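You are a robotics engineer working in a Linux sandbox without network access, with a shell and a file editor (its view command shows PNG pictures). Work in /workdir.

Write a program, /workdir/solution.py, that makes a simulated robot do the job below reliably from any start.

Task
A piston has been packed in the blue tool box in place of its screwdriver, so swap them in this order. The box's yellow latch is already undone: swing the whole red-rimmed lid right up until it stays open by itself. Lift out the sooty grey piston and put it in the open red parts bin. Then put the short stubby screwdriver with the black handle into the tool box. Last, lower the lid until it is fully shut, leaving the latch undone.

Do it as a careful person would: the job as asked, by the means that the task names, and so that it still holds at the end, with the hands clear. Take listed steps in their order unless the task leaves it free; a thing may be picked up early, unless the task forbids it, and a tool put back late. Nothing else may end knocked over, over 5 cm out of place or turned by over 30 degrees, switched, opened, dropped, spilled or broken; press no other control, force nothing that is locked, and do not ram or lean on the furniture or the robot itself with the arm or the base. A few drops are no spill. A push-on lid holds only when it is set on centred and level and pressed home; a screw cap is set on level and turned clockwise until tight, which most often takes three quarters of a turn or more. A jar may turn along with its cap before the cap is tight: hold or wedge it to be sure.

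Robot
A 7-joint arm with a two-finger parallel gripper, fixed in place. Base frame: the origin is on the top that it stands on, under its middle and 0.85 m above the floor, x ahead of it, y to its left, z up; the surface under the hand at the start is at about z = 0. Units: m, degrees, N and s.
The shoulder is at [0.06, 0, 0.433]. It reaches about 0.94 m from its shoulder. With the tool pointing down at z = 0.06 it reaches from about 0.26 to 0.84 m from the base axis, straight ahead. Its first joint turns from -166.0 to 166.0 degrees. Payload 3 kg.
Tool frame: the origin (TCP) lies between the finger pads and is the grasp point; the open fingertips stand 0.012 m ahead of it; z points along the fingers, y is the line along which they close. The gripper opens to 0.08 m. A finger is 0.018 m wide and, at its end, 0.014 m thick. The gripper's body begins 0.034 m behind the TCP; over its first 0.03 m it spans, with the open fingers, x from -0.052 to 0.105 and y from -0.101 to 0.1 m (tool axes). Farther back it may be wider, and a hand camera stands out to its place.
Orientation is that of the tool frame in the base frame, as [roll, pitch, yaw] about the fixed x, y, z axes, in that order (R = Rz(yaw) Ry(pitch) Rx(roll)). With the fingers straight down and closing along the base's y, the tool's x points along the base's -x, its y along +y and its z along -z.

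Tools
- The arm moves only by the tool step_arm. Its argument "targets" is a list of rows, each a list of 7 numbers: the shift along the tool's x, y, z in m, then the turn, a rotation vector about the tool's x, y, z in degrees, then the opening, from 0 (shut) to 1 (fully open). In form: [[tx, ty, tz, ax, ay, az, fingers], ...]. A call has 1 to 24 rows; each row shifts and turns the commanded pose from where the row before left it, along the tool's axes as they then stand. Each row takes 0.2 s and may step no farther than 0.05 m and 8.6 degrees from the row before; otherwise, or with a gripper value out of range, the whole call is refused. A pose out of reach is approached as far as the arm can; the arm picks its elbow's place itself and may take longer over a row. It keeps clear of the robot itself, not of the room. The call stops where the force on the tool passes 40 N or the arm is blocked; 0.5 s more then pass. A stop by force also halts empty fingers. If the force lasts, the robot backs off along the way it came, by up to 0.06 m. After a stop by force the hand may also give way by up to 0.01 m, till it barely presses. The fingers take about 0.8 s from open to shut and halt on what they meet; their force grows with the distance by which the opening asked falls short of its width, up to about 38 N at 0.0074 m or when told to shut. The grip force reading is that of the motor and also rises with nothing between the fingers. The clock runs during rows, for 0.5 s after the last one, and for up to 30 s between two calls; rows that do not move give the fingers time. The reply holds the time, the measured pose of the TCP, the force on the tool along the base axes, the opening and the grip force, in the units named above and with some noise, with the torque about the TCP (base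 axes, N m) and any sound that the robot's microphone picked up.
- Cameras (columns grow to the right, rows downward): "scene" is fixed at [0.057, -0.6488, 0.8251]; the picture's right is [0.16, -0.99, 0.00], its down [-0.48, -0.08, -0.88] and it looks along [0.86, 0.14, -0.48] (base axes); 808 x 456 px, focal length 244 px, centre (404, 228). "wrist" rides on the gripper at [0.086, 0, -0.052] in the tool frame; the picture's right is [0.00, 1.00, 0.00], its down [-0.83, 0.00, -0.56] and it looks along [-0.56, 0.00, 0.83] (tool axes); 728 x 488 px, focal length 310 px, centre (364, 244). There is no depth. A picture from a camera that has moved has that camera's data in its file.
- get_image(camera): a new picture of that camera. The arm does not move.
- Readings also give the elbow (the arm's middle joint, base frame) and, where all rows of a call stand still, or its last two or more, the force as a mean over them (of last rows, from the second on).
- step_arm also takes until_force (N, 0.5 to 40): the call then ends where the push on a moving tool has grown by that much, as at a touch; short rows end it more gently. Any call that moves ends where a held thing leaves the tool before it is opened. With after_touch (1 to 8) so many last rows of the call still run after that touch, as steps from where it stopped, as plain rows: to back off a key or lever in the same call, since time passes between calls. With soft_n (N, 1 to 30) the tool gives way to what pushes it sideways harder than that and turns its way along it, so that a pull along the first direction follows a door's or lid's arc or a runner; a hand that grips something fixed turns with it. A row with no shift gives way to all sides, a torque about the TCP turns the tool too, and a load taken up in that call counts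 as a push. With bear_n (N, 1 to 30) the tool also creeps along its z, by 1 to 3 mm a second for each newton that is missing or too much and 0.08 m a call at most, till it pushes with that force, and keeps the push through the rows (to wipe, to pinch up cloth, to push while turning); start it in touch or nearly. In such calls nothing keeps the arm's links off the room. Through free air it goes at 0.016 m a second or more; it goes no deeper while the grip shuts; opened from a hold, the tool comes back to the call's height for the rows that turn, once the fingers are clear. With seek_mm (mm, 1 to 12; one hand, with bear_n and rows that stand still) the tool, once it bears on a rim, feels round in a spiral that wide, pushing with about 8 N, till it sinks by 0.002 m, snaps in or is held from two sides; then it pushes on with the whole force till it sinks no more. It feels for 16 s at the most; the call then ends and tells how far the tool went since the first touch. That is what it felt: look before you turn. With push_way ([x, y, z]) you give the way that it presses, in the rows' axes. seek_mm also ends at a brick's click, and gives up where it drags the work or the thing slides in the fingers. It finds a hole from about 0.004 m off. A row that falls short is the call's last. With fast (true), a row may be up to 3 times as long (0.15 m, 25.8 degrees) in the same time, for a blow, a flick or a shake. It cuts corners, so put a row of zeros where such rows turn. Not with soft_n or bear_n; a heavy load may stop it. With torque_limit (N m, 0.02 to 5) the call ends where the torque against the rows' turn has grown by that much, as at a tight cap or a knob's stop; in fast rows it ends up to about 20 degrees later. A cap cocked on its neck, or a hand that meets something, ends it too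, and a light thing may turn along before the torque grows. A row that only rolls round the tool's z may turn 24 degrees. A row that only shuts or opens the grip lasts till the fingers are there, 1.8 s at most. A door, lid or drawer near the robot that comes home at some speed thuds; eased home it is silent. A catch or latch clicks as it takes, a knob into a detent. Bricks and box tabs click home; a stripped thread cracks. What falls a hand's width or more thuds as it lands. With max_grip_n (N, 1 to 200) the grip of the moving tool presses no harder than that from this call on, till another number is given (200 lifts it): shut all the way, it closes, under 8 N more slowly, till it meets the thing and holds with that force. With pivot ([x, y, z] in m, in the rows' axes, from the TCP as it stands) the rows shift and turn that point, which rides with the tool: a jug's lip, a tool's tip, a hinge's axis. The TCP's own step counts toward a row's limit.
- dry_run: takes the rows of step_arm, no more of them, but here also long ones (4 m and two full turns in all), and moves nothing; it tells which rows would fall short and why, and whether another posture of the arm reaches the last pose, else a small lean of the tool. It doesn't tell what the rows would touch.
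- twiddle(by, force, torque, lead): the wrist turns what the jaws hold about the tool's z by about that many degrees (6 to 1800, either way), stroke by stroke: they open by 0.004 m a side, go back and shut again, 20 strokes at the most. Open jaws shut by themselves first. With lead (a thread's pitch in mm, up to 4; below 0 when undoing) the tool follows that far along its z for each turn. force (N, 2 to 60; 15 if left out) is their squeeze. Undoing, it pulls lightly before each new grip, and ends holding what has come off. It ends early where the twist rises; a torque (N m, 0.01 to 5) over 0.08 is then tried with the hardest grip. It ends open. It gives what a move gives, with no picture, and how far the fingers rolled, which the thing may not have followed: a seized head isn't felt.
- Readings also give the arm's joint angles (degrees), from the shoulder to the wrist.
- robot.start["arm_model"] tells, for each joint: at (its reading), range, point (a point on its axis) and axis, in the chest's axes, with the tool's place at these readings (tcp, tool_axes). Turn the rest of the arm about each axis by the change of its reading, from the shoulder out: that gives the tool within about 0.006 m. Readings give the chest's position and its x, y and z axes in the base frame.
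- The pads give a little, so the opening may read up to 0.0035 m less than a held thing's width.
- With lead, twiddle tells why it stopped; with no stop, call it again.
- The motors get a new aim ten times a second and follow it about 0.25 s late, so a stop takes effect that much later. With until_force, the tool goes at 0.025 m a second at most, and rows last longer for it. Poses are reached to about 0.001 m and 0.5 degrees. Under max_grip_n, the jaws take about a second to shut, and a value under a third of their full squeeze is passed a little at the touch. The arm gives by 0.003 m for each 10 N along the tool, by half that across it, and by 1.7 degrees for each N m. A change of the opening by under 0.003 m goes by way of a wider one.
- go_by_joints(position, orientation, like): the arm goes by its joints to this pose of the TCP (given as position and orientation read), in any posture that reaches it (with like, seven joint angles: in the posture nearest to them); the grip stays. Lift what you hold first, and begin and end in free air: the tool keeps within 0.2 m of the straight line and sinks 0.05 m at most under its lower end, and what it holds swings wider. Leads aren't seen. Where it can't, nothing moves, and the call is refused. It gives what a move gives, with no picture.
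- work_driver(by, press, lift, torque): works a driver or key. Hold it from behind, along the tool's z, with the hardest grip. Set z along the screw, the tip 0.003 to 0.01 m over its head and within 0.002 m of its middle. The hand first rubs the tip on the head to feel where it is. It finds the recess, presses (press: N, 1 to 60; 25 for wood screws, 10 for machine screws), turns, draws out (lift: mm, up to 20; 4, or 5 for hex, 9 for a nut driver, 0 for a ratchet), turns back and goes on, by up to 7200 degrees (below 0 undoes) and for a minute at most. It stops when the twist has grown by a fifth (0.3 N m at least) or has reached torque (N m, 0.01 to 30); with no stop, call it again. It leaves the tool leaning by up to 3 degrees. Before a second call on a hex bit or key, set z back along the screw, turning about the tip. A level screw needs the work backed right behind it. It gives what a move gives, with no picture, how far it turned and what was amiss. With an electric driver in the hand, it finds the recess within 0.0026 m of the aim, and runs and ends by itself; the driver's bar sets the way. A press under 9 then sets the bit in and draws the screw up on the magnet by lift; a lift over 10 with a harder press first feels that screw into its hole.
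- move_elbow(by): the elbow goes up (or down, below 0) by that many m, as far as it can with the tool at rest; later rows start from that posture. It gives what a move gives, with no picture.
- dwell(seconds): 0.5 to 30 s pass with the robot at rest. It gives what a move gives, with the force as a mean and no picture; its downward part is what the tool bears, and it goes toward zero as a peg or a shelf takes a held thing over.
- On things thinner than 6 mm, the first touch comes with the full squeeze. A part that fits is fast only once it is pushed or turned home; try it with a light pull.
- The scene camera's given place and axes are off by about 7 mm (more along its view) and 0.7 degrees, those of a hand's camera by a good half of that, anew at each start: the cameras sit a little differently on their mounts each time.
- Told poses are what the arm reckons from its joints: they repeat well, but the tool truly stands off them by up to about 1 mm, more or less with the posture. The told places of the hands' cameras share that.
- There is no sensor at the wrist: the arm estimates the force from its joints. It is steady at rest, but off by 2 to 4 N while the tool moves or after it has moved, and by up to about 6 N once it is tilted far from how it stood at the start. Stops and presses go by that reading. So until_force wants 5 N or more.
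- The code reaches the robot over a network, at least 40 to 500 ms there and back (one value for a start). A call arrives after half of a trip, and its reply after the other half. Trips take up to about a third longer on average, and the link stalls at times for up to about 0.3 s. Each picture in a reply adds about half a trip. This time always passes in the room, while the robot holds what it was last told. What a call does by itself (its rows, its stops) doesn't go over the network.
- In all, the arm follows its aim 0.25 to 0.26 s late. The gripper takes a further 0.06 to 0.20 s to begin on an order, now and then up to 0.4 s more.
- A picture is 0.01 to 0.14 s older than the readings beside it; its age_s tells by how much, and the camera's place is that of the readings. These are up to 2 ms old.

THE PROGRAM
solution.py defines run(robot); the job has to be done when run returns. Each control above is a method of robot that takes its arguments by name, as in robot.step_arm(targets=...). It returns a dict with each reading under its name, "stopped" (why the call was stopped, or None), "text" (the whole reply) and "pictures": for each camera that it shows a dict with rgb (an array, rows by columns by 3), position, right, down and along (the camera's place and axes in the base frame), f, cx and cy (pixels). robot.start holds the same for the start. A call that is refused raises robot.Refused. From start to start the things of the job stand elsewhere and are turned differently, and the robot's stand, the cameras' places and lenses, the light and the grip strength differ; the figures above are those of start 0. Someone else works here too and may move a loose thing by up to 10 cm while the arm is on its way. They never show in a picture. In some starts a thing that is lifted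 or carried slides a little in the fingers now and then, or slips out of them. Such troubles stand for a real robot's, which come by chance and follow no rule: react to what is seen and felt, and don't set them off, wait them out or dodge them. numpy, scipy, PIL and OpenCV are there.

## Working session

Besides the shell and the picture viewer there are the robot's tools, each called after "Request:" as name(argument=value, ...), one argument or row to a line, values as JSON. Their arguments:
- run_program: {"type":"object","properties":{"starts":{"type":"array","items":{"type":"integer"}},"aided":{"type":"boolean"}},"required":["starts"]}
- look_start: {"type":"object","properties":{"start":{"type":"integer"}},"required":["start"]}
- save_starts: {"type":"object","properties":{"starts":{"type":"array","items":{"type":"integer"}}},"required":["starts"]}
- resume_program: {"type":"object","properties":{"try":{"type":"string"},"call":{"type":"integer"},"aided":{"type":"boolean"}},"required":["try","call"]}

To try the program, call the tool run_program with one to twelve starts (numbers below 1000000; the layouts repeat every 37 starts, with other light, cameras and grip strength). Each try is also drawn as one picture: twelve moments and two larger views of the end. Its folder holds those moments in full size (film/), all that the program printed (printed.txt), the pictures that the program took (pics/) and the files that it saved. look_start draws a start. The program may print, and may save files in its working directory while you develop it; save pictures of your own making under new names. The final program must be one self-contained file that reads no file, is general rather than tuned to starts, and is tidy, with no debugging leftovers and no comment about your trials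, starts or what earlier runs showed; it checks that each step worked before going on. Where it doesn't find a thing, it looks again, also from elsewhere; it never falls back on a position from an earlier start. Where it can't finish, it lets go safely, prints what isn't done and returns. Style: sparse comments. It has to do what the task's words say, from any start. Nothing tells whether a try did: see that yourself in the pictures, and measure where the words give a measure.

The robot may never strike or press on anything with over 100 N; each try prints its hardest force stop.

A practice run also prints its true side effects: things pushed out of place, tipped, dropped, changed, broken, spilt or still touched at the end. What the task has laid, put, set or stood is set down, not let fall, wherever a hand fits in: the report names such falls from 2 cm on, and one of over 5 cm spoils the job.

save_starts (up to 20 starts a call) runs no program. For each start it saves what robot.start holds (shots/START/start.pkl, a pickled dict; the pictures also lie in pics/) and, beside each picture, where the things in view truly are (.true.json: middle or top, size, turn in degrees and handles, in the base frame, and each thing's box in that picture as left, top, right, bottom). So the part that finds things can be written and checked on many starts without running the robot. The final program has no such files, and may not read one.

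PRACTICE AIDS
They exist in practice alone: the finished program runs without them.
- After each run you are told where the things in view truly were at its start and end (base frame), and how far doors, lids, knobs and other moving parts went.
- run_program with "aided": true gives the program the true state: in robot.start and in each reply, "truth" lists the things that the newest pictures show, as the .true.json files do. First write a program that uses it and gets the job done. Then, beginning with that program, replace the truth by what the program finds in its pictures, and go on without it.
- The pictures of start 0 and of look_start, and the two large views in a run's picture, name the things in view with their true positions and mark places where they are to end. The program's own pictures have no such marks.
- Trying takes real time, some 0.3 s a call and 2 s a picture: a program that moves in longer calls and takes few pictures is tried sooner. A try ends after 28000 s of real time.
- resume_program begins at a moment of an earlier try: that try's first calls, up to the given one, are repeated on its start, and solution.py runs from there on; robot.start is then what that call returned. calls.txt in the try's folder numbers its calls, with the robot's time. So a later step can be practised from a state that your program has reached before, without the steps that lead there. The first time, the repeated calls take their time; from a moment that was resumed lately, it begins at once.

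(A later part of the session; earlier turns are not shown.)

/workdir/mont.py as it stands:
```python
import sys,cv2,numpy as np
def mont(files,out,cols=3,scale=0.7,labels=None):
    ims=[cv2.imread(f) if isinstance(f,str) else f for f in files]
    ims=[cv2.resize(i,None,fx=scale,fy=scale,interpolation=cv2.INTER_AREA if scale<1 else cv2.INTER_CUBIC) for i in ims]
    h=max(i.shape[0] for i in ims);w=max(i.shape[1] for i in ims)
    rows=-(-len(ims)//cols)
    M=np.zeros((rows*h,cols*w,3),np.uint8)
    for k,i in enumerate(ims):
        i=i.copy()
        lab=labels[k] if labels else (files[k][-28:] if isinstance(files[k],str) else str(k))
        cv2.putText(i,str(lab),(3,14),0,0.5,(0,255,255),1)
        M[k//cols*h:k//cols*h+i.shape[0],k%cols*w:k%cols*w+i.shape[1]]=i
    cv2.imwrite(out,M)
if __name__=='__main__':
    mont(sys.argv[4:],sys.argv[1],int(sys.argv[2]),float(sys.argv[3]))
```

Request:
run_program(
  starts=[66,50,71,53,73,51,49,65,70,61,64,38],
  aided=true,
)

```text
start 66: the program ran to its end; ended at 58 s after 27 calls; force stops 0; side effects: none; picture: runs/008_start66/film.png
truly, at the start (base frame, m): tool box lid middle [0.55, 0.004, 0.096], turned to -0.0 degrees (shut 0.0, open 100.0); stubby screwdriver middle [0.693, 0.166, 0.017], turned -173.0 degrees; yellow latch middle [0.529, -0.093, 0.102], turned to 79.8 degrees (shut 0.0, open 80.0); left red clip middle [0.574, -0.066, 0.104], turned to -0.0 degrees (shut 0.0, open 80.0)
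truly, at the end (base frame, m): tool box lid middle [0.55, 0.005, 0.096], turned to -0.0 degrees (shut 0.0, open 100.0); yellow latch middle [0.529, -0.092, 0.102], turned to 79.5 degrees (shut 0.0, open 80.0); left red clip middle [0.574, -0.064, 0.104], turned to 0.0 degrees (shut 0.0, open 80.0); right red clip middle [0.624, -0.064, 0.104], turned to 0.0 degrees (shut 0.0, open 80.0); clear organiser cover middle [0.551, 0.005, 0.118], turned to -0.0 degrees (shut 0.0, open 85.0); blue tool box middle [0.55, 0.001, 0.044], turned 0.0 degrees; new air filter middle [0.45, 0.15, 0.027], turned 4.0 degrees; open grease tin middle [0.59, 0.16, 0.018], turned 0.0 degrees; new spark plug middle [0.28, 0.16, 0.044], turned 0.0 degrees; spark plug stand middle [0.28, 0.16, 0.011], turned 0.0 degrees; measuring jug middle [0.47, 0.3, 0.073], turned 20.0 degrees
truly, parts that move: tool box lid turns from 0 (shut) to 100 (open) degrees: -0 at the start, -0 to 100 on the way, -0 at the end; yellow latch turns from 0 (shut) to 80 (open) degrees: 79.8 at the start, 79.5 to 80 on the way, 79.5 at the end; left red clip turns from 0 (shut) to 80 (open) degrees: -0 at the start, -0 to -0 on the way, 0 at the end; clear organiser cover turns from 0 (shut) to 85 (open) degrees: -0 at the start, -0 to 0.4 on the way, -0 at the end; right red clip turns from 0 (shut) to 80 (open) degrees: -0 at the start, -0 to -0 on the way, 0 at the end; degreaser bottle trigger turns from 0 (shut) to 20 (open) degrees: -0 at the start, -0 to -0 on the way, -0 at the end; kitchen scale tare button slides from 0 (shut) to 2 (open) mm: -0 at the start, -0 to -0 on the way, -0 at the end

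start 50: the program ran to its end; ended at 46 s after 26 calls; force stops 0; side effects: none; picture: runs/008_start50/film.png
truly, at the start (base frame, m): tool box lid middle [0.45, 0.004, 0.096], turned to -0.0 degrees (shut 0.0, open 100.0); stubby screwdriver middle [0.828, 0.214, 0.017], turned 10.0 degrees; yellow latch middle [0.429, -0.093, 0.102], turned to 79.8 degrees (shut 0.0, open 80.0); left red clip middle [0.474, -0.066, 0.104], turned to -0.0 degrees (shut 0.0, open 80.0); clear organiser cover middle [0.451, 0.004, 0.118], turned to -0.0 degrees (shut 0.0, open 85.0); right red clip middle [0.524, -0.066, 0.104], turned to -0.0 degrees (shut 0.0, open 80.0)
truly, at the end (base frame, m): tool box lid middle [0.449, 0.004, 0.096], turned to -0.0 degrees (shut 0.0, open 100.0); stubby screwdriver middle [0.828, 0.214, 0.017], turned 10.0 degrees; yellow latch middle [0.429, -0.093, 0.102], turned to 79.2 degrees (shut 0.0, open 80.0); left red clip middle [0.474, -0.065, 0.104], turned to -0.0 degrees (shut 0.0, open 80.0); right red clip middle [0.524, -0.065, 0.104], turned to -0.0 degrees (shut 0.0, open 80.0); clear organiser cover middle [0.451, 0.004, 0.118], turned to -0.0 degrees (shut 0.0, open 85.0); blue tool box middle [0.449, 0.0, 0.044], turned 0.0 degrees; new air filter middle [0.35, 0.15, 0.027], turned 4.0 degrees; open grease tin middle [0.49, 0.16, 0.018], turned 0.0 degrees; new spark plug middle [0.18, 0.16, 0.044], turned 0.0 degrees; spark plug stand middle [0.18, 0.16, 0.011], turned 0.0 degrees; parts bin middle [0.658, 0.225, 0.063], turned -173.0 degrees; measuring jug middle [0.37, 0.3, 0.073], turned 20.0 degrees
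truly, parts that move: tool box lid turns from 0 (shut) to 100 (open) degrees: -0 at the start, -0 to 100 on the way, -0 at the end; yellow latch turns from 0 (shut) to 80 (open) degrees: 79.8 at the start, 79.1 to 79.8 on the way, 79.2 at the end; left red clip turns from 0 (shut) to 80 (open) degrees: -0 at the start, -0 to -0 on the way, -0 at the end; clear organiser cover turns from 0 (shut) to 85 (open) degrees: -0 at the start, -0 to 0.4 on the way, -0 at the end; right red clip turns from 0 (shut) to 80 (open) degrees: -0 at the start, -0 to -0 on the way, -0 at the end; kitchen scale tare button slides from 0 (shut) to 2 (open) mm: -0 at the start, -0 to -0 on the way, -0 at the end

start 71: the program ran to its end; ended at 47 s after 27 calls; force stops 0; side effects: none; picture: runs/008_start71/film.png
truly, at the start (base frame, m): tool box lid middle [0.45, 0.004, 0.096], turned to -0.0 degrees (shut 0.0, open 100.0); stubby screwdriver middle [0.912, -0.092, 0.017], turned -28.0 degrees; clear organiser cover middle [0.451, 0.004, 0.118], turned to -0.0 degrees (shut 0.0, open 85.0); left red clip middle [0.474, -0.066, 0.104], turned to -0.0 degrees (shut 0.0, open 80.0); right red clip middle [0.524, -0.066, 0.104], turned to -0.0 degrees (shut 0.0, open 80.0); yellow latch middle [0.429, -0.093, 0.102], turned to 79.8 degrees (shut 0.0, open 80.0); blue tool box middle [0.45, 0.0, 0.044], turned 0.0 degrees; new air filter middle [0.35, 0.15, 0.027], turned 4.0 degrees; open grease tin middle [0.49, 0.16, 0.018], turned 0.0 degrees
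truly, at the end (base frame, m): tool box lid middle [0.45, 0.005, 0.096], turned to -0.0 degrees (shut 0.0, open 100.0); stubby screwdriver middle [0.912, -0.092, 0.017], turned -28.0 degrees; yellow latch middle [0.429, -0.092, 0.102], turned to 79.7 degrees (shut 0.0, open 80.0); left red clip middle [0.474, -0.064, 0.104], turned to 0.0 degrees (shut 0.0, open 80.0); right red clip middle [0.524, -0.064, 0.104], turned to 0.0 degrees (shut 0.0, open 80.0); clear organiser cover middle [0.451, 0.005, 0.118], turned to -0.0 degrees (shut 0.0, open 85.0); blue tool box middle [0.45, 0.001, 0.044], turned 0.0 degrees; new air filter middle [0.35, 0.15, 0.027], turned 4.0 degrees; open grease tin middle [0.49, 0.16, 0.018], turned 0.0 degrees; new spark plug middle [0.18, 0.16, 0.044], turned 0.0 degrees; spark plug stand middle [0.18, 0.16, 0.011], turned 0.0 degrees; measuring jug middle [0.37, 0.3, 0.073], turned 20.0 degrees
truly, parts that move: tool box lid turns from 0 (shut) to 100 (open) degrees: -0 at the start, -0 to 100 on the way, -0 at the end; clear organiser cover turns from 0 (shut) to 85 (open) degrees: -0 at the start, -0 to 0.4 on the way, -0 at the end; left red clip turns from 0 (shut) to 80 (open) degrees: -0 at the start, -0 to -0 on the way, 0 at the end; right red clip turns from 0 (shut) to 80 (open) degrees: -0 at the start, -0 to -0 on the way, 0 at the end; yellow latch turns from 0 (shut) to 80 (open) degrees: 79.8 at the start, 79.7 to 80 on the way, 79.7 at the end; kitchen scale tare button slides from 0 (shut) to 2 (open) mm: -0 at the start, -0 to -0 on the way, -0 at the end

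start 53: the program ran to its end; ended at 46 s after 27 calls; force stops 0; side effects: none; picture: runs/008_start53/film.png
truly, at the start (base frame, m): tool box lid middle [0.55, 0.004, 0.096], turned to -0.0 degrees (shut 0.0, open 100.0); stubby screwdriver middle [0.854, 0.089, 0.017], turned -96.0 degrees; degreaser bottle trigger middle [0.241, 0.29, 0.18], turned to -0.0 degrees (shut 0.0, open 20.0); clear organiser cover middle [0.551, 0.004, 0.118], turned to -0.0 degrees (shut 0.0, open 85.0); degreaser bottle middle [0.27, 0.3, 0.112], turned 20.0 degrees; measuring jug middle [0.47, 0.3, 0.073], turned 20.0 degrees; new spark plug middle [0.28, 0.16, 0.044], turned 0.0 degrees; new air filter middle [0.45, 0.15, 0.027], turned 4.0 degrees; bottom right small-parts cabinet drawer middle [0.196, 0.545, 0.449], slid to 0.0 (shut 0.0, open 0.125); third right small-parts cabinet drawer middle [0.196, 0.545, 0.522], slid to 0.0 (shut 0.0, open 0.125)
truly, at the end (base frame, m): tool box lid middle [0.55, 0.005, 0.096], turned to -0.0 degrees (shut 0.0, open 100.0); stubby screwdriver middle [0.854, 0.089, 0.017], turned -96.0 degrees; yellow latch middle [0.529, -0.091, 0.102], turned to 78.9 degrees (shut 0.0, open 80.0); left red clip middle [0.574, -0.064, 0.104], turned to -0.0 degrees (shut 0.0, open 80.0); right red clip middle [0.624, -0.064, 0.104], turned to -0.0 degrees (shut 0.0, open 80.0); clear organiser cover middle [0.551, 0.005, 0.118], turned to -0.0 degrees (shut 0.0, open 85.0); blue tool box middle [0.55, 0.001, 0.044], turned 0.0 degrees; new air filter middle [0.45, 0.15, 0.027], turned 4.0 degrees; open grease tin middle [0.59, 0.16, 0.018], turned 0.0 degrees; new spark plug middle [0.28, 0.16, 0.044], turned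 0.0 degrees; spark plug stand middle [0.28, 0.16, 0.011], turned 0.0 degrees; measuring jug middle [0.47, 0.3, 0.073], turned 20.0 degrees
truly, parts that move: tool box lid turns from 0 (shut) to 100 (open) degrees: -0 at the start, -0 to 100 on the way, -0 at the end; degreaser bottle trigger turns from 0 (shut) to 20 (open) degrees: -0 at the start, -0 to -0 on the way, -0 at the end; clear organiser cover turns from 0 (shut) to 85 (open) degrees: -0 at the start, -0 to 0.4 on the way, -0 at the end; bottom right small-parts cabinet drawer slides from 0 (shut) to 125 (open) mm: 0 at the start, 0 to 0 on the way, 0 at the end; third right small-parts cabinet drawer slides from 0 (shut) to 125 (open) mm: 0 at the start, 0 to 0 on the way, 0 at the end; left red clip turns from 0 (shut) to 80 (open) degrees: -0 at the start, -0 to -0 on the way, -0 at the end; right red clip turns from 0 (shut) to 80 (open) degrees: -0 at the start, -0 to -0 on the way, -0 at the end; yellow latch turns from 0 (shut) to 80 (open) degrees: 79.8 at the start, 78.9 to 79.9 on the way, 78.9 at the end

start 73: the program ran to its end; ended at 50 s after 27 calls; force stops 0; side effects: none; picture: runs/008_start73/film.png
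truly, at the start (base frame, m): tool box lid middle [0.55, 0.004, 0.096], turned to -0.0 degrees (shut 0.0, open 100.0); stubby screwdriver middle [0.805, 0.087, 0.017], turned -1.0 degrees; degreaser bottle trigger middle [0.241, 0.29, 0.18], turned to -0.0 degrees (shut 0.0, open 20.0); bottom right small-parts cabinet drawer middle [0.196, 0.545, 0.449], slid to 0.0 (shut 0.0, open 0.125); degreaser bottle middle [0.27, 0.3, 0.112], turned 20.0 degrees; bottom third small-parts cabinet drawer middle [0.099, 0.545, 0.449], slid to 0.0 (shut 0.0, open 0.125); second right small-parts cabinet drawer middle [0.196, 0.545, 0.595], slid to 0.0 (shut 0.0, open 0.125); third third small-parts cabinet drawer middle [0.099, 0.545, 0.522], slid to 0.0 (shut 0.0, open 0.125); measuring jug middle [0.47, 0.3, 0.073], turned 20.0 degrees; bath lid middle [0.03, 0.452, 0.196], turned 0.0 degrees; ultrasonic bath plug middle [0.25, 0.618, 0.16], turned 0.0 degrees; lid middle [0.59, 0.51, 0.216], turned 10.0 degrees; new spark plug middle [0.28, 0.16, 0.044], turned 0.0 degrees; second third small-parts cabinet drawer middle [0.099, 0.545, 0.595], slid to 0.0 (shut 0.0, open 0.125); kitchen scale tare button middle [0.405, 0.404, 0.019], slid to -0.0 (shut 0.0, open 0.002); spark plug stand middle [0.28, 0.16, 0.011], turned 0.0 degrees
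truly, at the end (base frame, m): tool box lid middle [0.549, 0.005, 0.096], turned to -0.0 degrees (shut 0.0, open 100.0); stubby screwdriver middle [0.805, 0.087, 0.017], turned -1.0 degrees; yellow latch middle [0.529, -0.091, 0.102], turned to 79.7 degrees (shut 0.0, open 80.0); left red clip middle [0.574, -0.064, 0.104], turned to -0.0 degrees (shut 0.0, open 80.0); right red clip middle [0.624, -0.064, 0.104], turned to -0.0 degrees (shut 0.0, open 80.0); clear organiser cover middle [0.551, 0.005, 0.118], turned to -0.0 degrees (shut 0.0, open 85.0); blue tool box middle [0.549, 0.002, 0.044], turned 0.0 degrees; new air filter middle [0.45, 0.15, 0.027], turned 4.0 degrees; open grease tin middle [0.59, 0.16, 0.018], turned 0.0 degrees; new spark plug middle [0.28, 0.16, 0.044], turned 0.0 degrees; spark plug stand middle [0.28, 0.16, 0.011], turned 0.0 degrees; measuring jug middle [0.47, 0.3, 0.073], turned 20.0 degrees; parts bin middle [0.723, 0.264, 0.063], turned -179.0 degrees
truly, parts that move: tool box lid turns from 0 (shut) to 100 (open) degrees: -0 at the start, -0 to 100 on the way, -0 at the end; degreaser bottle trigger turns from 0 (shut) to 20 (open) degrees: -0 at the start, -0 to -0 on the way, -0 at the end; bottom right small-parts cabinet drawer slides from 0 (shut) to 125 (open) mm: 0 at the start, 0 to 0 on the way, 0 at the end; bottom third small-parts cabinet drawer slides from 0 (shut) to 125 (open) mm: 0 at the start, 0 to 0 on the way, 0 at the end; second right small-parts cabinet drawer slides from 0 (shut) to 125 (open) mm: 0 at the start, 0 to 0 on the way, 0 at the end; third third small-parts cabinet drawer slides from 0 (shut) to 125 (open) mm: 0 at the start, 0 to 0 on the way, 0 at the end; second third small-parts cabinet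 drawer slides from 0 (shut) to 125 (open) mm: 0 at the start, 0 to 0 on the way, 0 at the end; kitchen scale tare button slides from 0 (shut) to 2 (open) mm: -0 at the start, -0 to -0 on the way, -0 at the end

start 51: the program ran to its end; ended at 44 s after 26 calls; force stops 0; side effects: none; picture: runs/008_start51/film.png
truly, at the start (base frame, m): tool box lid middle [0.55, 0.004, 0.096], turned to -0.0 degrees (shut 0.0, open 100.0); stubby screwdriver middle [0.886, -0.013, 0.017], turned -83.0 degrees; clear organiser cover middle [0.551, 0.004, 0.118], turned to -0.0 degrees (shut 0.0, open 85.0); left red clip middle [0.574, -0.066, 0.104], turned to -0.0 degrees (shut 0.0, open 80.0); yellow latch middle [0.529, -0.093, 0.102], turned to 79.8 degrees (shut 0.0, open 80.0); degreaser bottle trigger middle [0.241, 0.29, 0.18], turned to -0.0 degrees (shut 0.0, open 20.0); new air filter middle [0.45, 0.15, 0.027], turned 4.0 degrees; right red clip middle [0.624, -0.066, 0.104], turned to -0.0 degrees (shut 0.0, open 80.0); blue tool box middle [0.55, 0.0, 0.044], turned 0.0 degrees; measuring jug middle [0.47, 0.3, 0.073], turned 20.0 degrees; new spark plug middle [0.28, 0.16, 0.044], turned 0.0 degrees; open grease tin middle [0.59, 0.16, 0.018], turned 0.0 degrees; degreaser bottle middle [0.27, 0.3, 0.112], turned 20.0 degrees; spark plug stand middle [0.28, 0.16, 0.011], turned 0.0 degrees
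truly, at the end (base frame, m): tool box lid middle [0.549, 0.005, 0.096], turned to -0.0 degrees (shut 0.0, open 100.0); yellow latch middle [0.529, -0.092, 0.102], turned to 79.6 degrees (shut 0.0, open 80.0); left red clip middle [0.574, -0.065, 0.104], turned to 0.0 degrees (shut 0.0, open 80.0); right red clip middle [0.624, -0.064, 0.104], turned to 0.0 degrees (shut 0.0, open 80.0); clear organiser cover middle [0.55, 0.005, 0.118], turned to -0.0 degrees (shut 0.0, open 85.0); blue tool box middle [0.549, 0.001, 0.044], turned 0.0 degrees; new air filter middle [0.45, 0.15, 0.027], turned 4.0 degrees; open grease tin middle [0.59, 0.16, 0.018], turned 0.0 degrees; new spark plug middle [0.28, 0.16, 0.044], turned 0.0 degrees; spark plug stand middle [0.28, 0.16, 0.011], turned 0.0 degrees; measuring jug middle [0.47, 0.3, 0.073], turned 20.0 degrees
truly, parts that move: tool box lid turns from 0 (shut) to 100 (open) degrees: -0 at the start, -0 to 100 on the way, -0 at the end; clear organiser cover turns from 0 (shut) to 85 (open) degrees: -0 at the start, -0 to 0.4 on the way, -0 at the end; left red clip turns from 0 (shut) to 80 (open) degrees: -0 at the start, -0 to -0 on the way, 0 at the end; yellow latch turns from 0 (shut) to 80 (open) degrees: 79.8 at the start, 79.6 to 80 on the way, 79.6 at the end; degreaser bottle trigger turns from 0 (shut) to 20 (open) degrees: -0 at the start, -0 to -0 on the way, -0 at the end; right red clip turns from 0 (shut) to 80 (open) degrees: -0 at the start, -0 to -0 on the way, 0 at the end; kitchen scale tare button slides from 0 (shut) to 2 (open) mm: -0 at the start, -0 to -0 on the way, -0 at the end

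start 49: the program ran to its end; ended at 46 s after 27 calls; force stops 0; side effects: none; picture: runs/008_start49/film.png
truly, at the start (base frame, m): tool box lid middle [0.55, 0.004, 0.096], turned to -0.0 degrees (shut 0.0, open 100.0); stubby screwdriver middle [0.891, -0.061, 0.017], turned 141.0 degrees; yellow latch middle [0.529, -0.093, 0.102], turned to 79.8 degrees (shut 0.0, open 80.0); left red clip middle [0.574, -0.066, 0.104], turned to -0.0 degrees (shut 0.0, open 80.0); clear organiser cover middle [0.551, 0.004, 0.118], turned to -0.0 degrees (shut 0.0, open 85.0); right red clip middle [0.624, -0.066, 0.104], turned to -0.0 degrees (shut 0.0, open 80.0); blue tool box middle [0.55, 0.0, 0.044], turned 0.0 degrees
truly, at the end (base frame, m): tool box lid middle [0.55, 0.006, 0.096], turned to -0.0 degrees (shut 0.0, open 100.0); stubby screwdriver middle [0.891, -0.061, 0.017], turned 141.0 degrees; yellow latch middle [0.53, -0.091, 0.102], turned to 79.7 degrees (shut 0.0, open 80.0); left red clip middle [0.574, -0.063, 0.104], turned to 0.0 degrees (shut 0.0, open 80.0); right red clip middle [0.624, -0.063, 0.104], turned to 0.0 degrees (shut 0.0, open 80.0); clear organiser cover middle [0.551, 0.006, 0.118], turned to -0.0 degrees (shut 0.0, open 85.0); blue tool box middle [0.55, 0.002, 0.044], turned 0.0 degrees; new air filter middle [0.45, 0.15, 0.027], turned 4.0 degrees; new spark plug middle [0.28, 0.16, 0.044], turned 0.0 degrees; spark plug stand middle [0.28, 0.16, 0.011], turned 0.0 degrees; parts bin middle [0.847, 0.137, 0.063], turned 93.0 degrees; measuring jug middle [0.47, 0.3, 0.073], turned 20.0 degrees
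truly, parts that move: tool box lid turns from 0 (shut) to 100 (open) degrees: -0 at the start, -0 to 100 on the way, -0 at the end; yellow latch turns from 0 (shut) to 80 (open) degrees: 79.8 at the start, 79.7 to 80 on the way, 79.7 at the end; left red clip turns from 0 (shut) to 80 (open) degrees: -0 at the start, -0 to -0 on the way, 0 at the end; clear organiser cover turns from 0 (shut) to 85 (open) degrees: -0 at the start, -0 to 0.4 on the way, -0 at the end; right red clip turns from 0 (shut) to 80 (open) degrees: -0 at the start, -0 to -0 on the way, 0 at the end; kitchen scale tare button slides from 0 (shut) to 2 (open) mm: -0 at the start, -0 to -0 on the way, -0 at the end

start 65: the program ran to its end; ended at 45 s after 27 calls; force stops 0; side effects: none; picture: runs/008_start65/film.png
truly, at the start (base frame, m): tool box lid middle [0.55, 0.004, 0.096], turned to -0.0 degrees (shut 0.0, open 100.0); stubby screwdriver middle [0.732, -0.017, 0.017], turned 5.0 degrees; clear organiser cover middle [0.551, 0.004, 0.118], turned to -0.0 degrees (shut 0.0, open 85.0); measuring jug middle [0.47, 0.3, 0.073], turned 20.0 degrees; left red clip middle [0.574, -0.066, 0.104], turned to -0.0 degrees (shut 0.0, open 80.0); new air filter middle [0.45, 0.15, 0.027], turned 4.0 degrees; yellow latch middle [0.529, -0.093, 0.102], turned to 79.8 degrees (shut 0.0, open 80.0); right red clip middle [0.624, -0.066, 0.104], turned to -0.0 degrees (shut 0.0, open 80.0); blue tool box middle [0.55, 0.0, 0.044], turned 0.0 degrees; degreaser bottle middle [0.27, 0.3, 0.112], turned 20.0 degrees; open grease tin middle [0.59, 0.16, 0.018], turned 0.0 degrees; new spark plug middle [0.28, 0.16, 0.044], turned 0.0 degrees; lid middle [0.59, 0.51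, 0.216], turned 10.0 degrees; spark plug stand middle [0.28, 0.16, 0.011], turned 0.0 degrees
truly, at the end (base frame, m): tool box lid middle [0.549, 0.006, 0.096], turned to -0.0 degrees (shut 0.0, open 100.0); stubby screwdriver middle [0.732, -0.017, 0.017], turned 5.0 degrees; yellow latch middle [0.529, -0.091, 0.102], turned to 79.7 degrees (shut 0.0, open 80.0); left red clip middle [0.574, -0.064, 0.104], turned to 0.0 degrees (shut 0.0, open 80.0); right red clip middle [0.624, -0.064, 0.104], turned to 0.0 degrees (shut 0.0, open 80.0); clear organiser cover middle [0.551, 0.005, 0.118], turned to -0.0 degrees (shut 0.0, open 85.0); blue tool box middle [0.549, 0.002, 0.044], turned 0.0 degrees; new air filter middle [0.45, 0.15, 0.027], turned 4.0 degrees; open grease tin middle [0.59, 0.16, 0.018], turned 0.0 degrees; new spark plug middle [0.28, 0.16, 0.044], turned 0.0 degrees; spark plug stand middle [0.28, 0.16, 0.011], turned 0.0 degrees; parts bin middle [0.751, 0.205, 0.063], turned 5.0 degrees; measuring jug middle [0.47, 0.3, 0.073], turned 20.0 degrees
truly, parts that move: tool box lid turns from 0 (shut) to 100 (open) degrees: -0 at the start, -0 to 100 on the way, -0 at the end; clear organiser cover turns from 0 (shut) to 85 (open) degrees: -0 at the start, -0 to 0.4 on the way, -0 at the end; left red clip turns from 0 (shut) to 80 (open) degrees: -0 at the start, -0 to -0 on the way, 0 at the end; yellow latch turns from 0 (shut) to 80 (open) degrees: 79.8 at the start, 79.6 to 80 on the way, 79.7 at the end; right red clip turns from 0 (shut) to 80 (open) degrees: -0 at the start, -0 to -0 on the way, 0 at the end

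start 70: the program ran to its end; ended at 44 s after 27 calls; force stops 0; side effects: none; picture: runs/008_start70/film.png
truly, at the start (base frame, m): tool box lid middle [0.45, 0.004, 0.096], turned to -0.0 degrees (shut 0.0, open 100.0); stubby screwdriver middle [0.798, 0.223, 0.017], turned -158.0 degrees; yellow latch middle [0.429, -0.093, 0.102], turned to 79.8 degrees (shut 0.0, open 80.0); left red clip middle [0.474, -0.066, 0.104], turned to -0.0 degrees (shut 0.0, open 80.0); right red clip middle [0.524, -0.066, 0.104], turned to -0.0 degrees (shut 0.0, open 80.0); clear organiser cover middle [0.451, 0.004, 0.118], turned to -0.0 degrees (shut 0.0, open 85.0); blue tool box middle [0.45, 0.0, 0.044], turned 0.0 degrees
truly, at the end (base frame, m): tool box lid middle [0.45, 0.005, 0.096], turned to -0.0 degrees (shut 0.0, open 100.0); stubby screwdriver middle [0.798, 0.223, 0.017], turned -158.0 degrees; yellow latch middle [0.429, -0.092, 0.102], turned to 79.0 degrees (shut 0.0, open 80.0); left red clip middle [0.474, -0.064, 0.104], turned to -0.0 degrees (shut 0.0, open 80.0); right red clip middle [0.524, -0.064, 0.104], turned to -0.0 degrees (shut 0.0, open 80.0); clear organiser cover middle [0.451, 0.005, 0.118], turned to -0.0 degrees (shut 0.0, open 85.0); blue tool box middle [0.45, 0.001, 0.044], turned 0.0 degrees; new air filter middle [0.35, 0.15, 0.027], turned 4.0 degrees; open grease tin middle [0.49, 0.16, 0.018], turned 0.0 degrees; new spark plug middle [0.18, 0.16, 0.044], turned 0.0 degrees; spark plug stand middle [0.18, 0.16, 0.011], turned 0.0 degrees; measuring jug middle [0.37, 0.3, 0.073], turned 20.0 degrees
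truly, parts that move: tool box lid turns from 0 (shut) to 100 (open) degrees: -0 at the start, -0 to 100 on the way, -0 at the end; yellow latch turns from 0 (shut) to 80 (open) degrees: 79.8 at the start, 79 to 80 on the way, 79 at the end; left red clip turns from 0 (shut) to 80 (open) degrees: -0 at the start, -0 to -0 on the way, -0 at the end; right red clip turns from 0 (shut) to 80 (open) degrees: -0 at the start, -0 to -0 on the way, -0 at the end; clear organiser cover turns from 0 (shut) to 85 (open) degrees: -0 at the start, -0 to 0.4 on the way, -0 at the end

start 61: the program ran to its end; ended at 53 s after 27 calls; force stops 0; side effects: none; picture: runs/008_start61/film.png
truly, at the start (base frame, m): tool box lid middle [0.6, 0.004, 0.096], turned to -0.0 degrees (shut 0.0, open 100.0); stubby screwdriver middle [0.788, -0.068, 0.017], turned 175.0 degrees; yellow latch middle [0.579, -0.093, 0.102], turned to 79.8 degrees (shut 0.0, open 80.0)
truly, at the end (base frame, m): tool box lid middle [0.599, 0.005, 0.096], turned to -0.0 degrees (shut 0.0, open 100.0); stubby screwdriver middle [0.788, -0.068, 0.017], turned 175.0 degrees; yellow latch middle [0.579, -0.092, 0.102], turned to 79.3 degrees (shut 0.0, open 80.0); left red clip middle [0.623, -0.065, 0.104], turned to -0.0 degrees (shut 0.0, open 80.0); right red clip middle [0.673, -0.065, 0.104], turned to -0.0 degrees (shut 0.0, open 80.0); clear organiser cover middle [0.6, 0.005, 0.118], turned to -0.0 degrees (shut 0.0, open 85.0); blue tool box middle [0.599, 0.001, 0.044], turned 0.0 degrees; new air filter middle [0.5, 0.15, 0.027], turned 4.0 degrees; open grease tin middle [0.64, 0.16, 0.018], turned 0.0 degrees; new spark plug middle [0.33, 0.16, 0.044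], turned 0.0 degrees; spark plug stand middle [0.33, 0.16, 0.011], turned 0.0 degrees; parts bin middle [0.905, 0.144, 0.063], turned 87.0 degrees; measuring jug middle [0.52, 0.3, 0.073], turned 20.0 degrees
truly, parts that move: tool box lid turns from 0 (shut) to 100 (open) degrees: -0 at the start, -0 to 100 on the way, -0 at the end; yellow latch turns from 0 (shut) to 80 (open) degrees: 79.8 at the start, 79.2 to 80 on the way, 79.3 at the end; clear organiser cover turns from 0 (shut) to 85 (open) degrees: -0 at the start, -0 to 0.4 on the way, -0 at the end; left red clip turns from 0 (shut) to 80 (open) degrees: -0 at the start, -0 to -0 on the way, -0 at the end; right red clip turns from 0 (shut) to 80 (open) degrees: -0 at the start, -0 to -0 on the way, -0 at the end; kitchen scale tare button slides from 0 (shut) to 2 (open) mm: -0 at the start, -0 to -0 on the way, -0 at the end

start 64: the program ran to its end; ended at 50 s after 26 calls; force stops 0; side effects: none; picture: runs/008_start64/film.png
truly, at the start (base frame, m): tool box lid middle [0.55, 0.004, 0.096], turned to -0.0 degrees (shut 0.0, open 100.0); stubby screwdriver middle [0.849, 0.069, 0.017], turned 51.0 degrees; measuring jug middle [0.47, 0.3, 0.073], turned 20.0 degrees; clear organiser cover middle [0.551, 0.004, 0.118], turned to -0.0 degrees (shut 0.0, open 85.0); lid middle [0.59, 0.51, 0.216], turned 10.0 degrees; new air filter middle [0.45, 0.15, 0.027], turned 4.0 degrees; degreaser bottle middle [0.27, 0.3, 0.112], turned 20.0 degrees; open grease tin middle [0.59, 0.16, 0.018], turned 0.0 degrees; left red clip middle [0.574, -0.066, 0.104], turned to -0.0 degrees (shut 0.0, open 80.0); new spark plug middle [0.28, 0.16, 0.044], turned 0.0 degrees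; bottom right small-parts cabinet drawer middle [0.196, 0.545, 0.449], slid to 0.0 (shut 0.0, open 0.125); yellow latch middle [0.529, -0.093, 0.102], turned to 79.8 degrees (shut 0.0, open 80.0); right red clip middle [0.624, -0.066, 0.104], turned to -0.0 degrees (shut 0.0, open 80.0); third right small-parts cabinet drawer middle [0.196, 0.545, 0.522], slid to 0.0 (shut 0.0, open 0.125)
truly, at the end (base frame, m): tool box lid middle [0.55, 0.005, 0.096], turned to -0.0 degrees (shut 0.0, open 100.0); stubby screwdriver middle [0.849, 0.069, 0.017], turned 51.0 degrees; yellow latch middle [0.529, -0.092, 0.102], turned to 80.0 degrees (shut 0.0, open 80.0); left red clip middle [0.574, -0.064, 0.104], turned to -0.0 degrees (shut 0.0, open 80.0); right red clip middle [0.624, -0.064, 0.104], turned to -0.0 degrees (shut 0.0, open 80.0); clear organiser cover middle [0.551, 0.005, 0.118], turned to -0.0 degrees (shut 0.0, open 85.0); blue tool box middle [0.55, 0.001, 0.044], turned 0.0 degrees; new air filter middle [0.45, 0.15, 0.027], turned 4.0 degrees; open grease tin middle [0.59, 0.16, 0.018], turned 0.0 degrees; new spark plug middle [0.28, 0.16, 0.044], turned 0.0 degrees; spark plug stand middle [0.28, 0.16, 0.011], turned 0.0 degrees; measuring jug middle [0.47, 0.3, 0.073], turned 20.0 degrees
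truly, parts that move: tool box lid turns from 0 (shut) to 100 (open) degrees: -0 at the start, -0 to 100 on the way, -0 at the end; clear organiser cover turns from 0 (shut) to 85 (open) degrees: -0 at the start, -0 to 0.4 on the way, -0 at the end; left red clip turns from 0 (shut) to 80 (open) degrees: -0 at the start, -0 to -0 on the way, -0 at the end; bottom right small-parts cabinet drawer slides from 0 (shut) to 125 (open) mm: 0 at the start, 0 to 0 on the way, 0 at the end; yellow latch turns from 0 (shut) to 80 (open) degrees: 79.8 at the start, 79.5 to 80 on the way, 80 at the end; right red clip turns from 0 (shut) to 80 (open) degrees: -0 at the start, -0 to -0 on the way, -0 at the end; third right small-parts cabinet drawer slides from 0 (shut) to 125 (open) mm: 0 at the start, 0 to 0 on the way, 0 at the end; kitchen scale tare button slides from 0 (shut) to 2 (open) mm: -0 at the start, -0 to -0 on the way, -0 at the end

start 38: the program ran to its end; ended at 44 s after 27 calls; force stops 0; side effects: none; picture: runs/008_start38/film.png
truly, at the start (base frame, m): tool box lid middle [0.55, 0.004, 0.096], turned to -0.0 degrees (shut 0.0, open 100.0); parts bin top [0.815, 0.221, 0.004], turned -73.0 degrees; stubby screwdriver middle [0.814, -0.039, 0.017], turned -97.0 degrees; clear organiser cover middle [0.551, 0.004, 0.118], turned to -0.0 degrees (shut 0.0, open 85.0); yellow latch middle [0.529, -0.093, 0.102], turned to 79.8 degrees (shut 0.0, open 80.0); left red clip middle [0.574, -0.066, 0.104], turned to -0.0 degrees (shut 0.0, open 80.0); right red clip middle [0.624, -0.066, 0.104], turned to -0.0 degrees (shut 0.0, open 80.0); blue tool box middle [0.55, 0.0, 0.044], turned 0.0 degrees; new air filter middle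 [0.45, 0.15, 0.027], turned 4.0 degrees; open grease tin middle [0.59, 0.16, 0.018], turned 0.0 degrees; measuring jug middle [0.47, 0.3, 0.073], turned 20.0 degrees
truly, at the end (base frame, m): tool box lid middle [0.55, 0.005, 0.096], turned to -0.0 degrees (shut 0.0, open 100.0); stubby screwdriver middle [0.814, -0.039, 0.017], turned -97.0 degrees; yellow latch middle [0.529, -0.091, 0.102], turned to 79.6 degrees (shut 0.0, open 80.0); left red clip middle [0.574, -0.064, 0.104], turned to -0.0 degrees (shut 0.0, open 80.0); right red clip middle [0.624, -0.064, 0.104], turned to -0.0 degrees (shut 0.0, open 80.0); clear organiser cover middle [0.551, 0.005, 0.118], turned to -0.0 degrees (shut 0.0, open 85.0); blue tool box middle [0.55, 0.002, 0.044], turned 0.0 degrees; new air filter middle [0.45, 0.15, 0.027], turned 4.0 degrees; open grease tin middle [0.59, 0.16, 0.018], turned 0.0 degrees; new spark plug middle [0.28, 0.16, 0.044], turned 0.0 degrees; spark plug stand middle [0.28, 0.16, 0.011], turned 0.0 degrees; measuring jug middle [0.47, 0.3, 0.073], turned 20.0 degrees
truly, parts that move: tool box lid turns from 0 (shut) to 100 (open) degrees: -0 at the start, -0 to 100 on the way, -0 at the end; clear organiser cover turns from 0 (shut) to 85 (open) degrees: -0 at the start, -0 to 0.4 on the way, -0 at the end; yellow latch turns from 0 (shut) to 80 (open) degrees: 79.8 at the start, 79.6 to 80 on the way, 79.6 at the end; left red clip turns from 0 (shut) to 80 (open) degrees: -0 at the start, -0 to -0 on the way, -0 at the end; right red clip turns from 0 (shut) to 80 (open) degrees: -0 at the start, -0 to -0 on the way, -0 at the end; kitchen scale tare button slides from 0 (shut) to 2 (open) mm: -0 at the start, -0 to -0 on the way, -0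 at the end
```

```bash
cd /workdir; grep -l FAIL runs/008*/log.txt; cat > data.py <<'E'
import pickle,glob,numpy as np
def load(d,n): return pickle.load(open(f'{d}/{n}.pkl','rb'))
DIRS=sorted(glob.glob('runs/00[78]_*'))
def truth(d,views=('v1','v2','v3','v4')):
    T={}
    for v in views:
        for t in load(d,v)['truth']:
            if 'centre' in t: T[t['name']]=t
    return T
E
python - <<'E'
from data import *
from mont import mont
for d in DIRS:
    T=truth(d);U=truth(d,['v5'])
    print(d[-7:],[(T[k]['centre'][:2],T[k]['yaw']) for k in('blue tool box','parts bin','stubby screwdriver')],np.round(np.array(U['sooty piston']['centre'])-U['blue tool box']['centre'],3)[:2])
mont([load(d,'v3')['pic']['rgb'][:,:,::-1].copy() for d in DIRS],'v/m1.png',4,0.62,[d[-2:] for d in DIRS])
E
```

```text
start37 [([0.45, 0.0], 0.0), ([0.749, 0.263], -87.0), ([0.865, 0.122], 158.0)] [ 0.    -0.006]
start39 [([0.6, 0.0], 0.0), ([0.77, 0.27], 0.0), ([0.798, 0.079], 139.0)] [ 0.    -0.006]
start67 [([0.389, -0.389], -45.0), ([0.731, -0.421], -149.0), ([0.61, -0.677], 23.0)] [-0.004 -0.004]
start38 [([0.55, 0.0], 0.0), ([0.815, 0.221], -73.0), ([0.814, -0.039], -97.0)] [ 0.    -0.006]
start49 [([0.55, 0.0], 0.0), ([0.847, 0.137], 93.0), ([0.891, -0.061], 141.0)] [ 0.    -0.006]
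start50 [([0.45, 0.0], 0.0), ([0.658, 0.225], -173.0), ([0.828, 0.214], 10.0)] [ 0.    -0.006]
start51 [([0.55, 0.0], 0.0), ([0.813, 0.223], 116.0), ([0.886, -0.013], -83.0)] [ 0.    -0.006]
start53 [([0.55, 0.0], 0.0), ([0.72, 0.27], 0.0), ([0.854, 0.089], -96.0)] [ 0.    -0.006]
start61 [([0.6, 0.0], 0.0), ([0.905, 0.144], 87.0), ([0.788, -0.068], 175.0)] [ 0.    -0.007]
start64 [([0.55, 0.0], 0.0), ([0.72, 0.27], 0.0), ([0.849, 0.069], 51.0)] [ 0.    -0.006]
start65 [([0.55, 0.0], 0.0), ([0.751, 0.205], 5.0), ([0.732, -0.017], 5.0)] [ 0.    -0.007]
start66 [([0.55, 0.0], 0.0), ([0.853, 0.185], -5.0), ([0.693, 0.166], -173.0)] [ 0.    -0.006]
start70 [([0.45, 0.0], 0.0), ([0.62, 0.27], 0.0), ([0.798, 0.223], -158.0)] [ 0.    -0.006]
start71 [([0.45, 0.0], 0.0), ([0.813, 0.181], 107.0), ([0.912, -0.092], -28.0)] [ 0.    -0.006]
start73 [([0.55, 0.0], 0.0), ([0.723, 0.264], -179.0), ([0.805, 0.087], -1.0)] [ 0.    -0.006]
```

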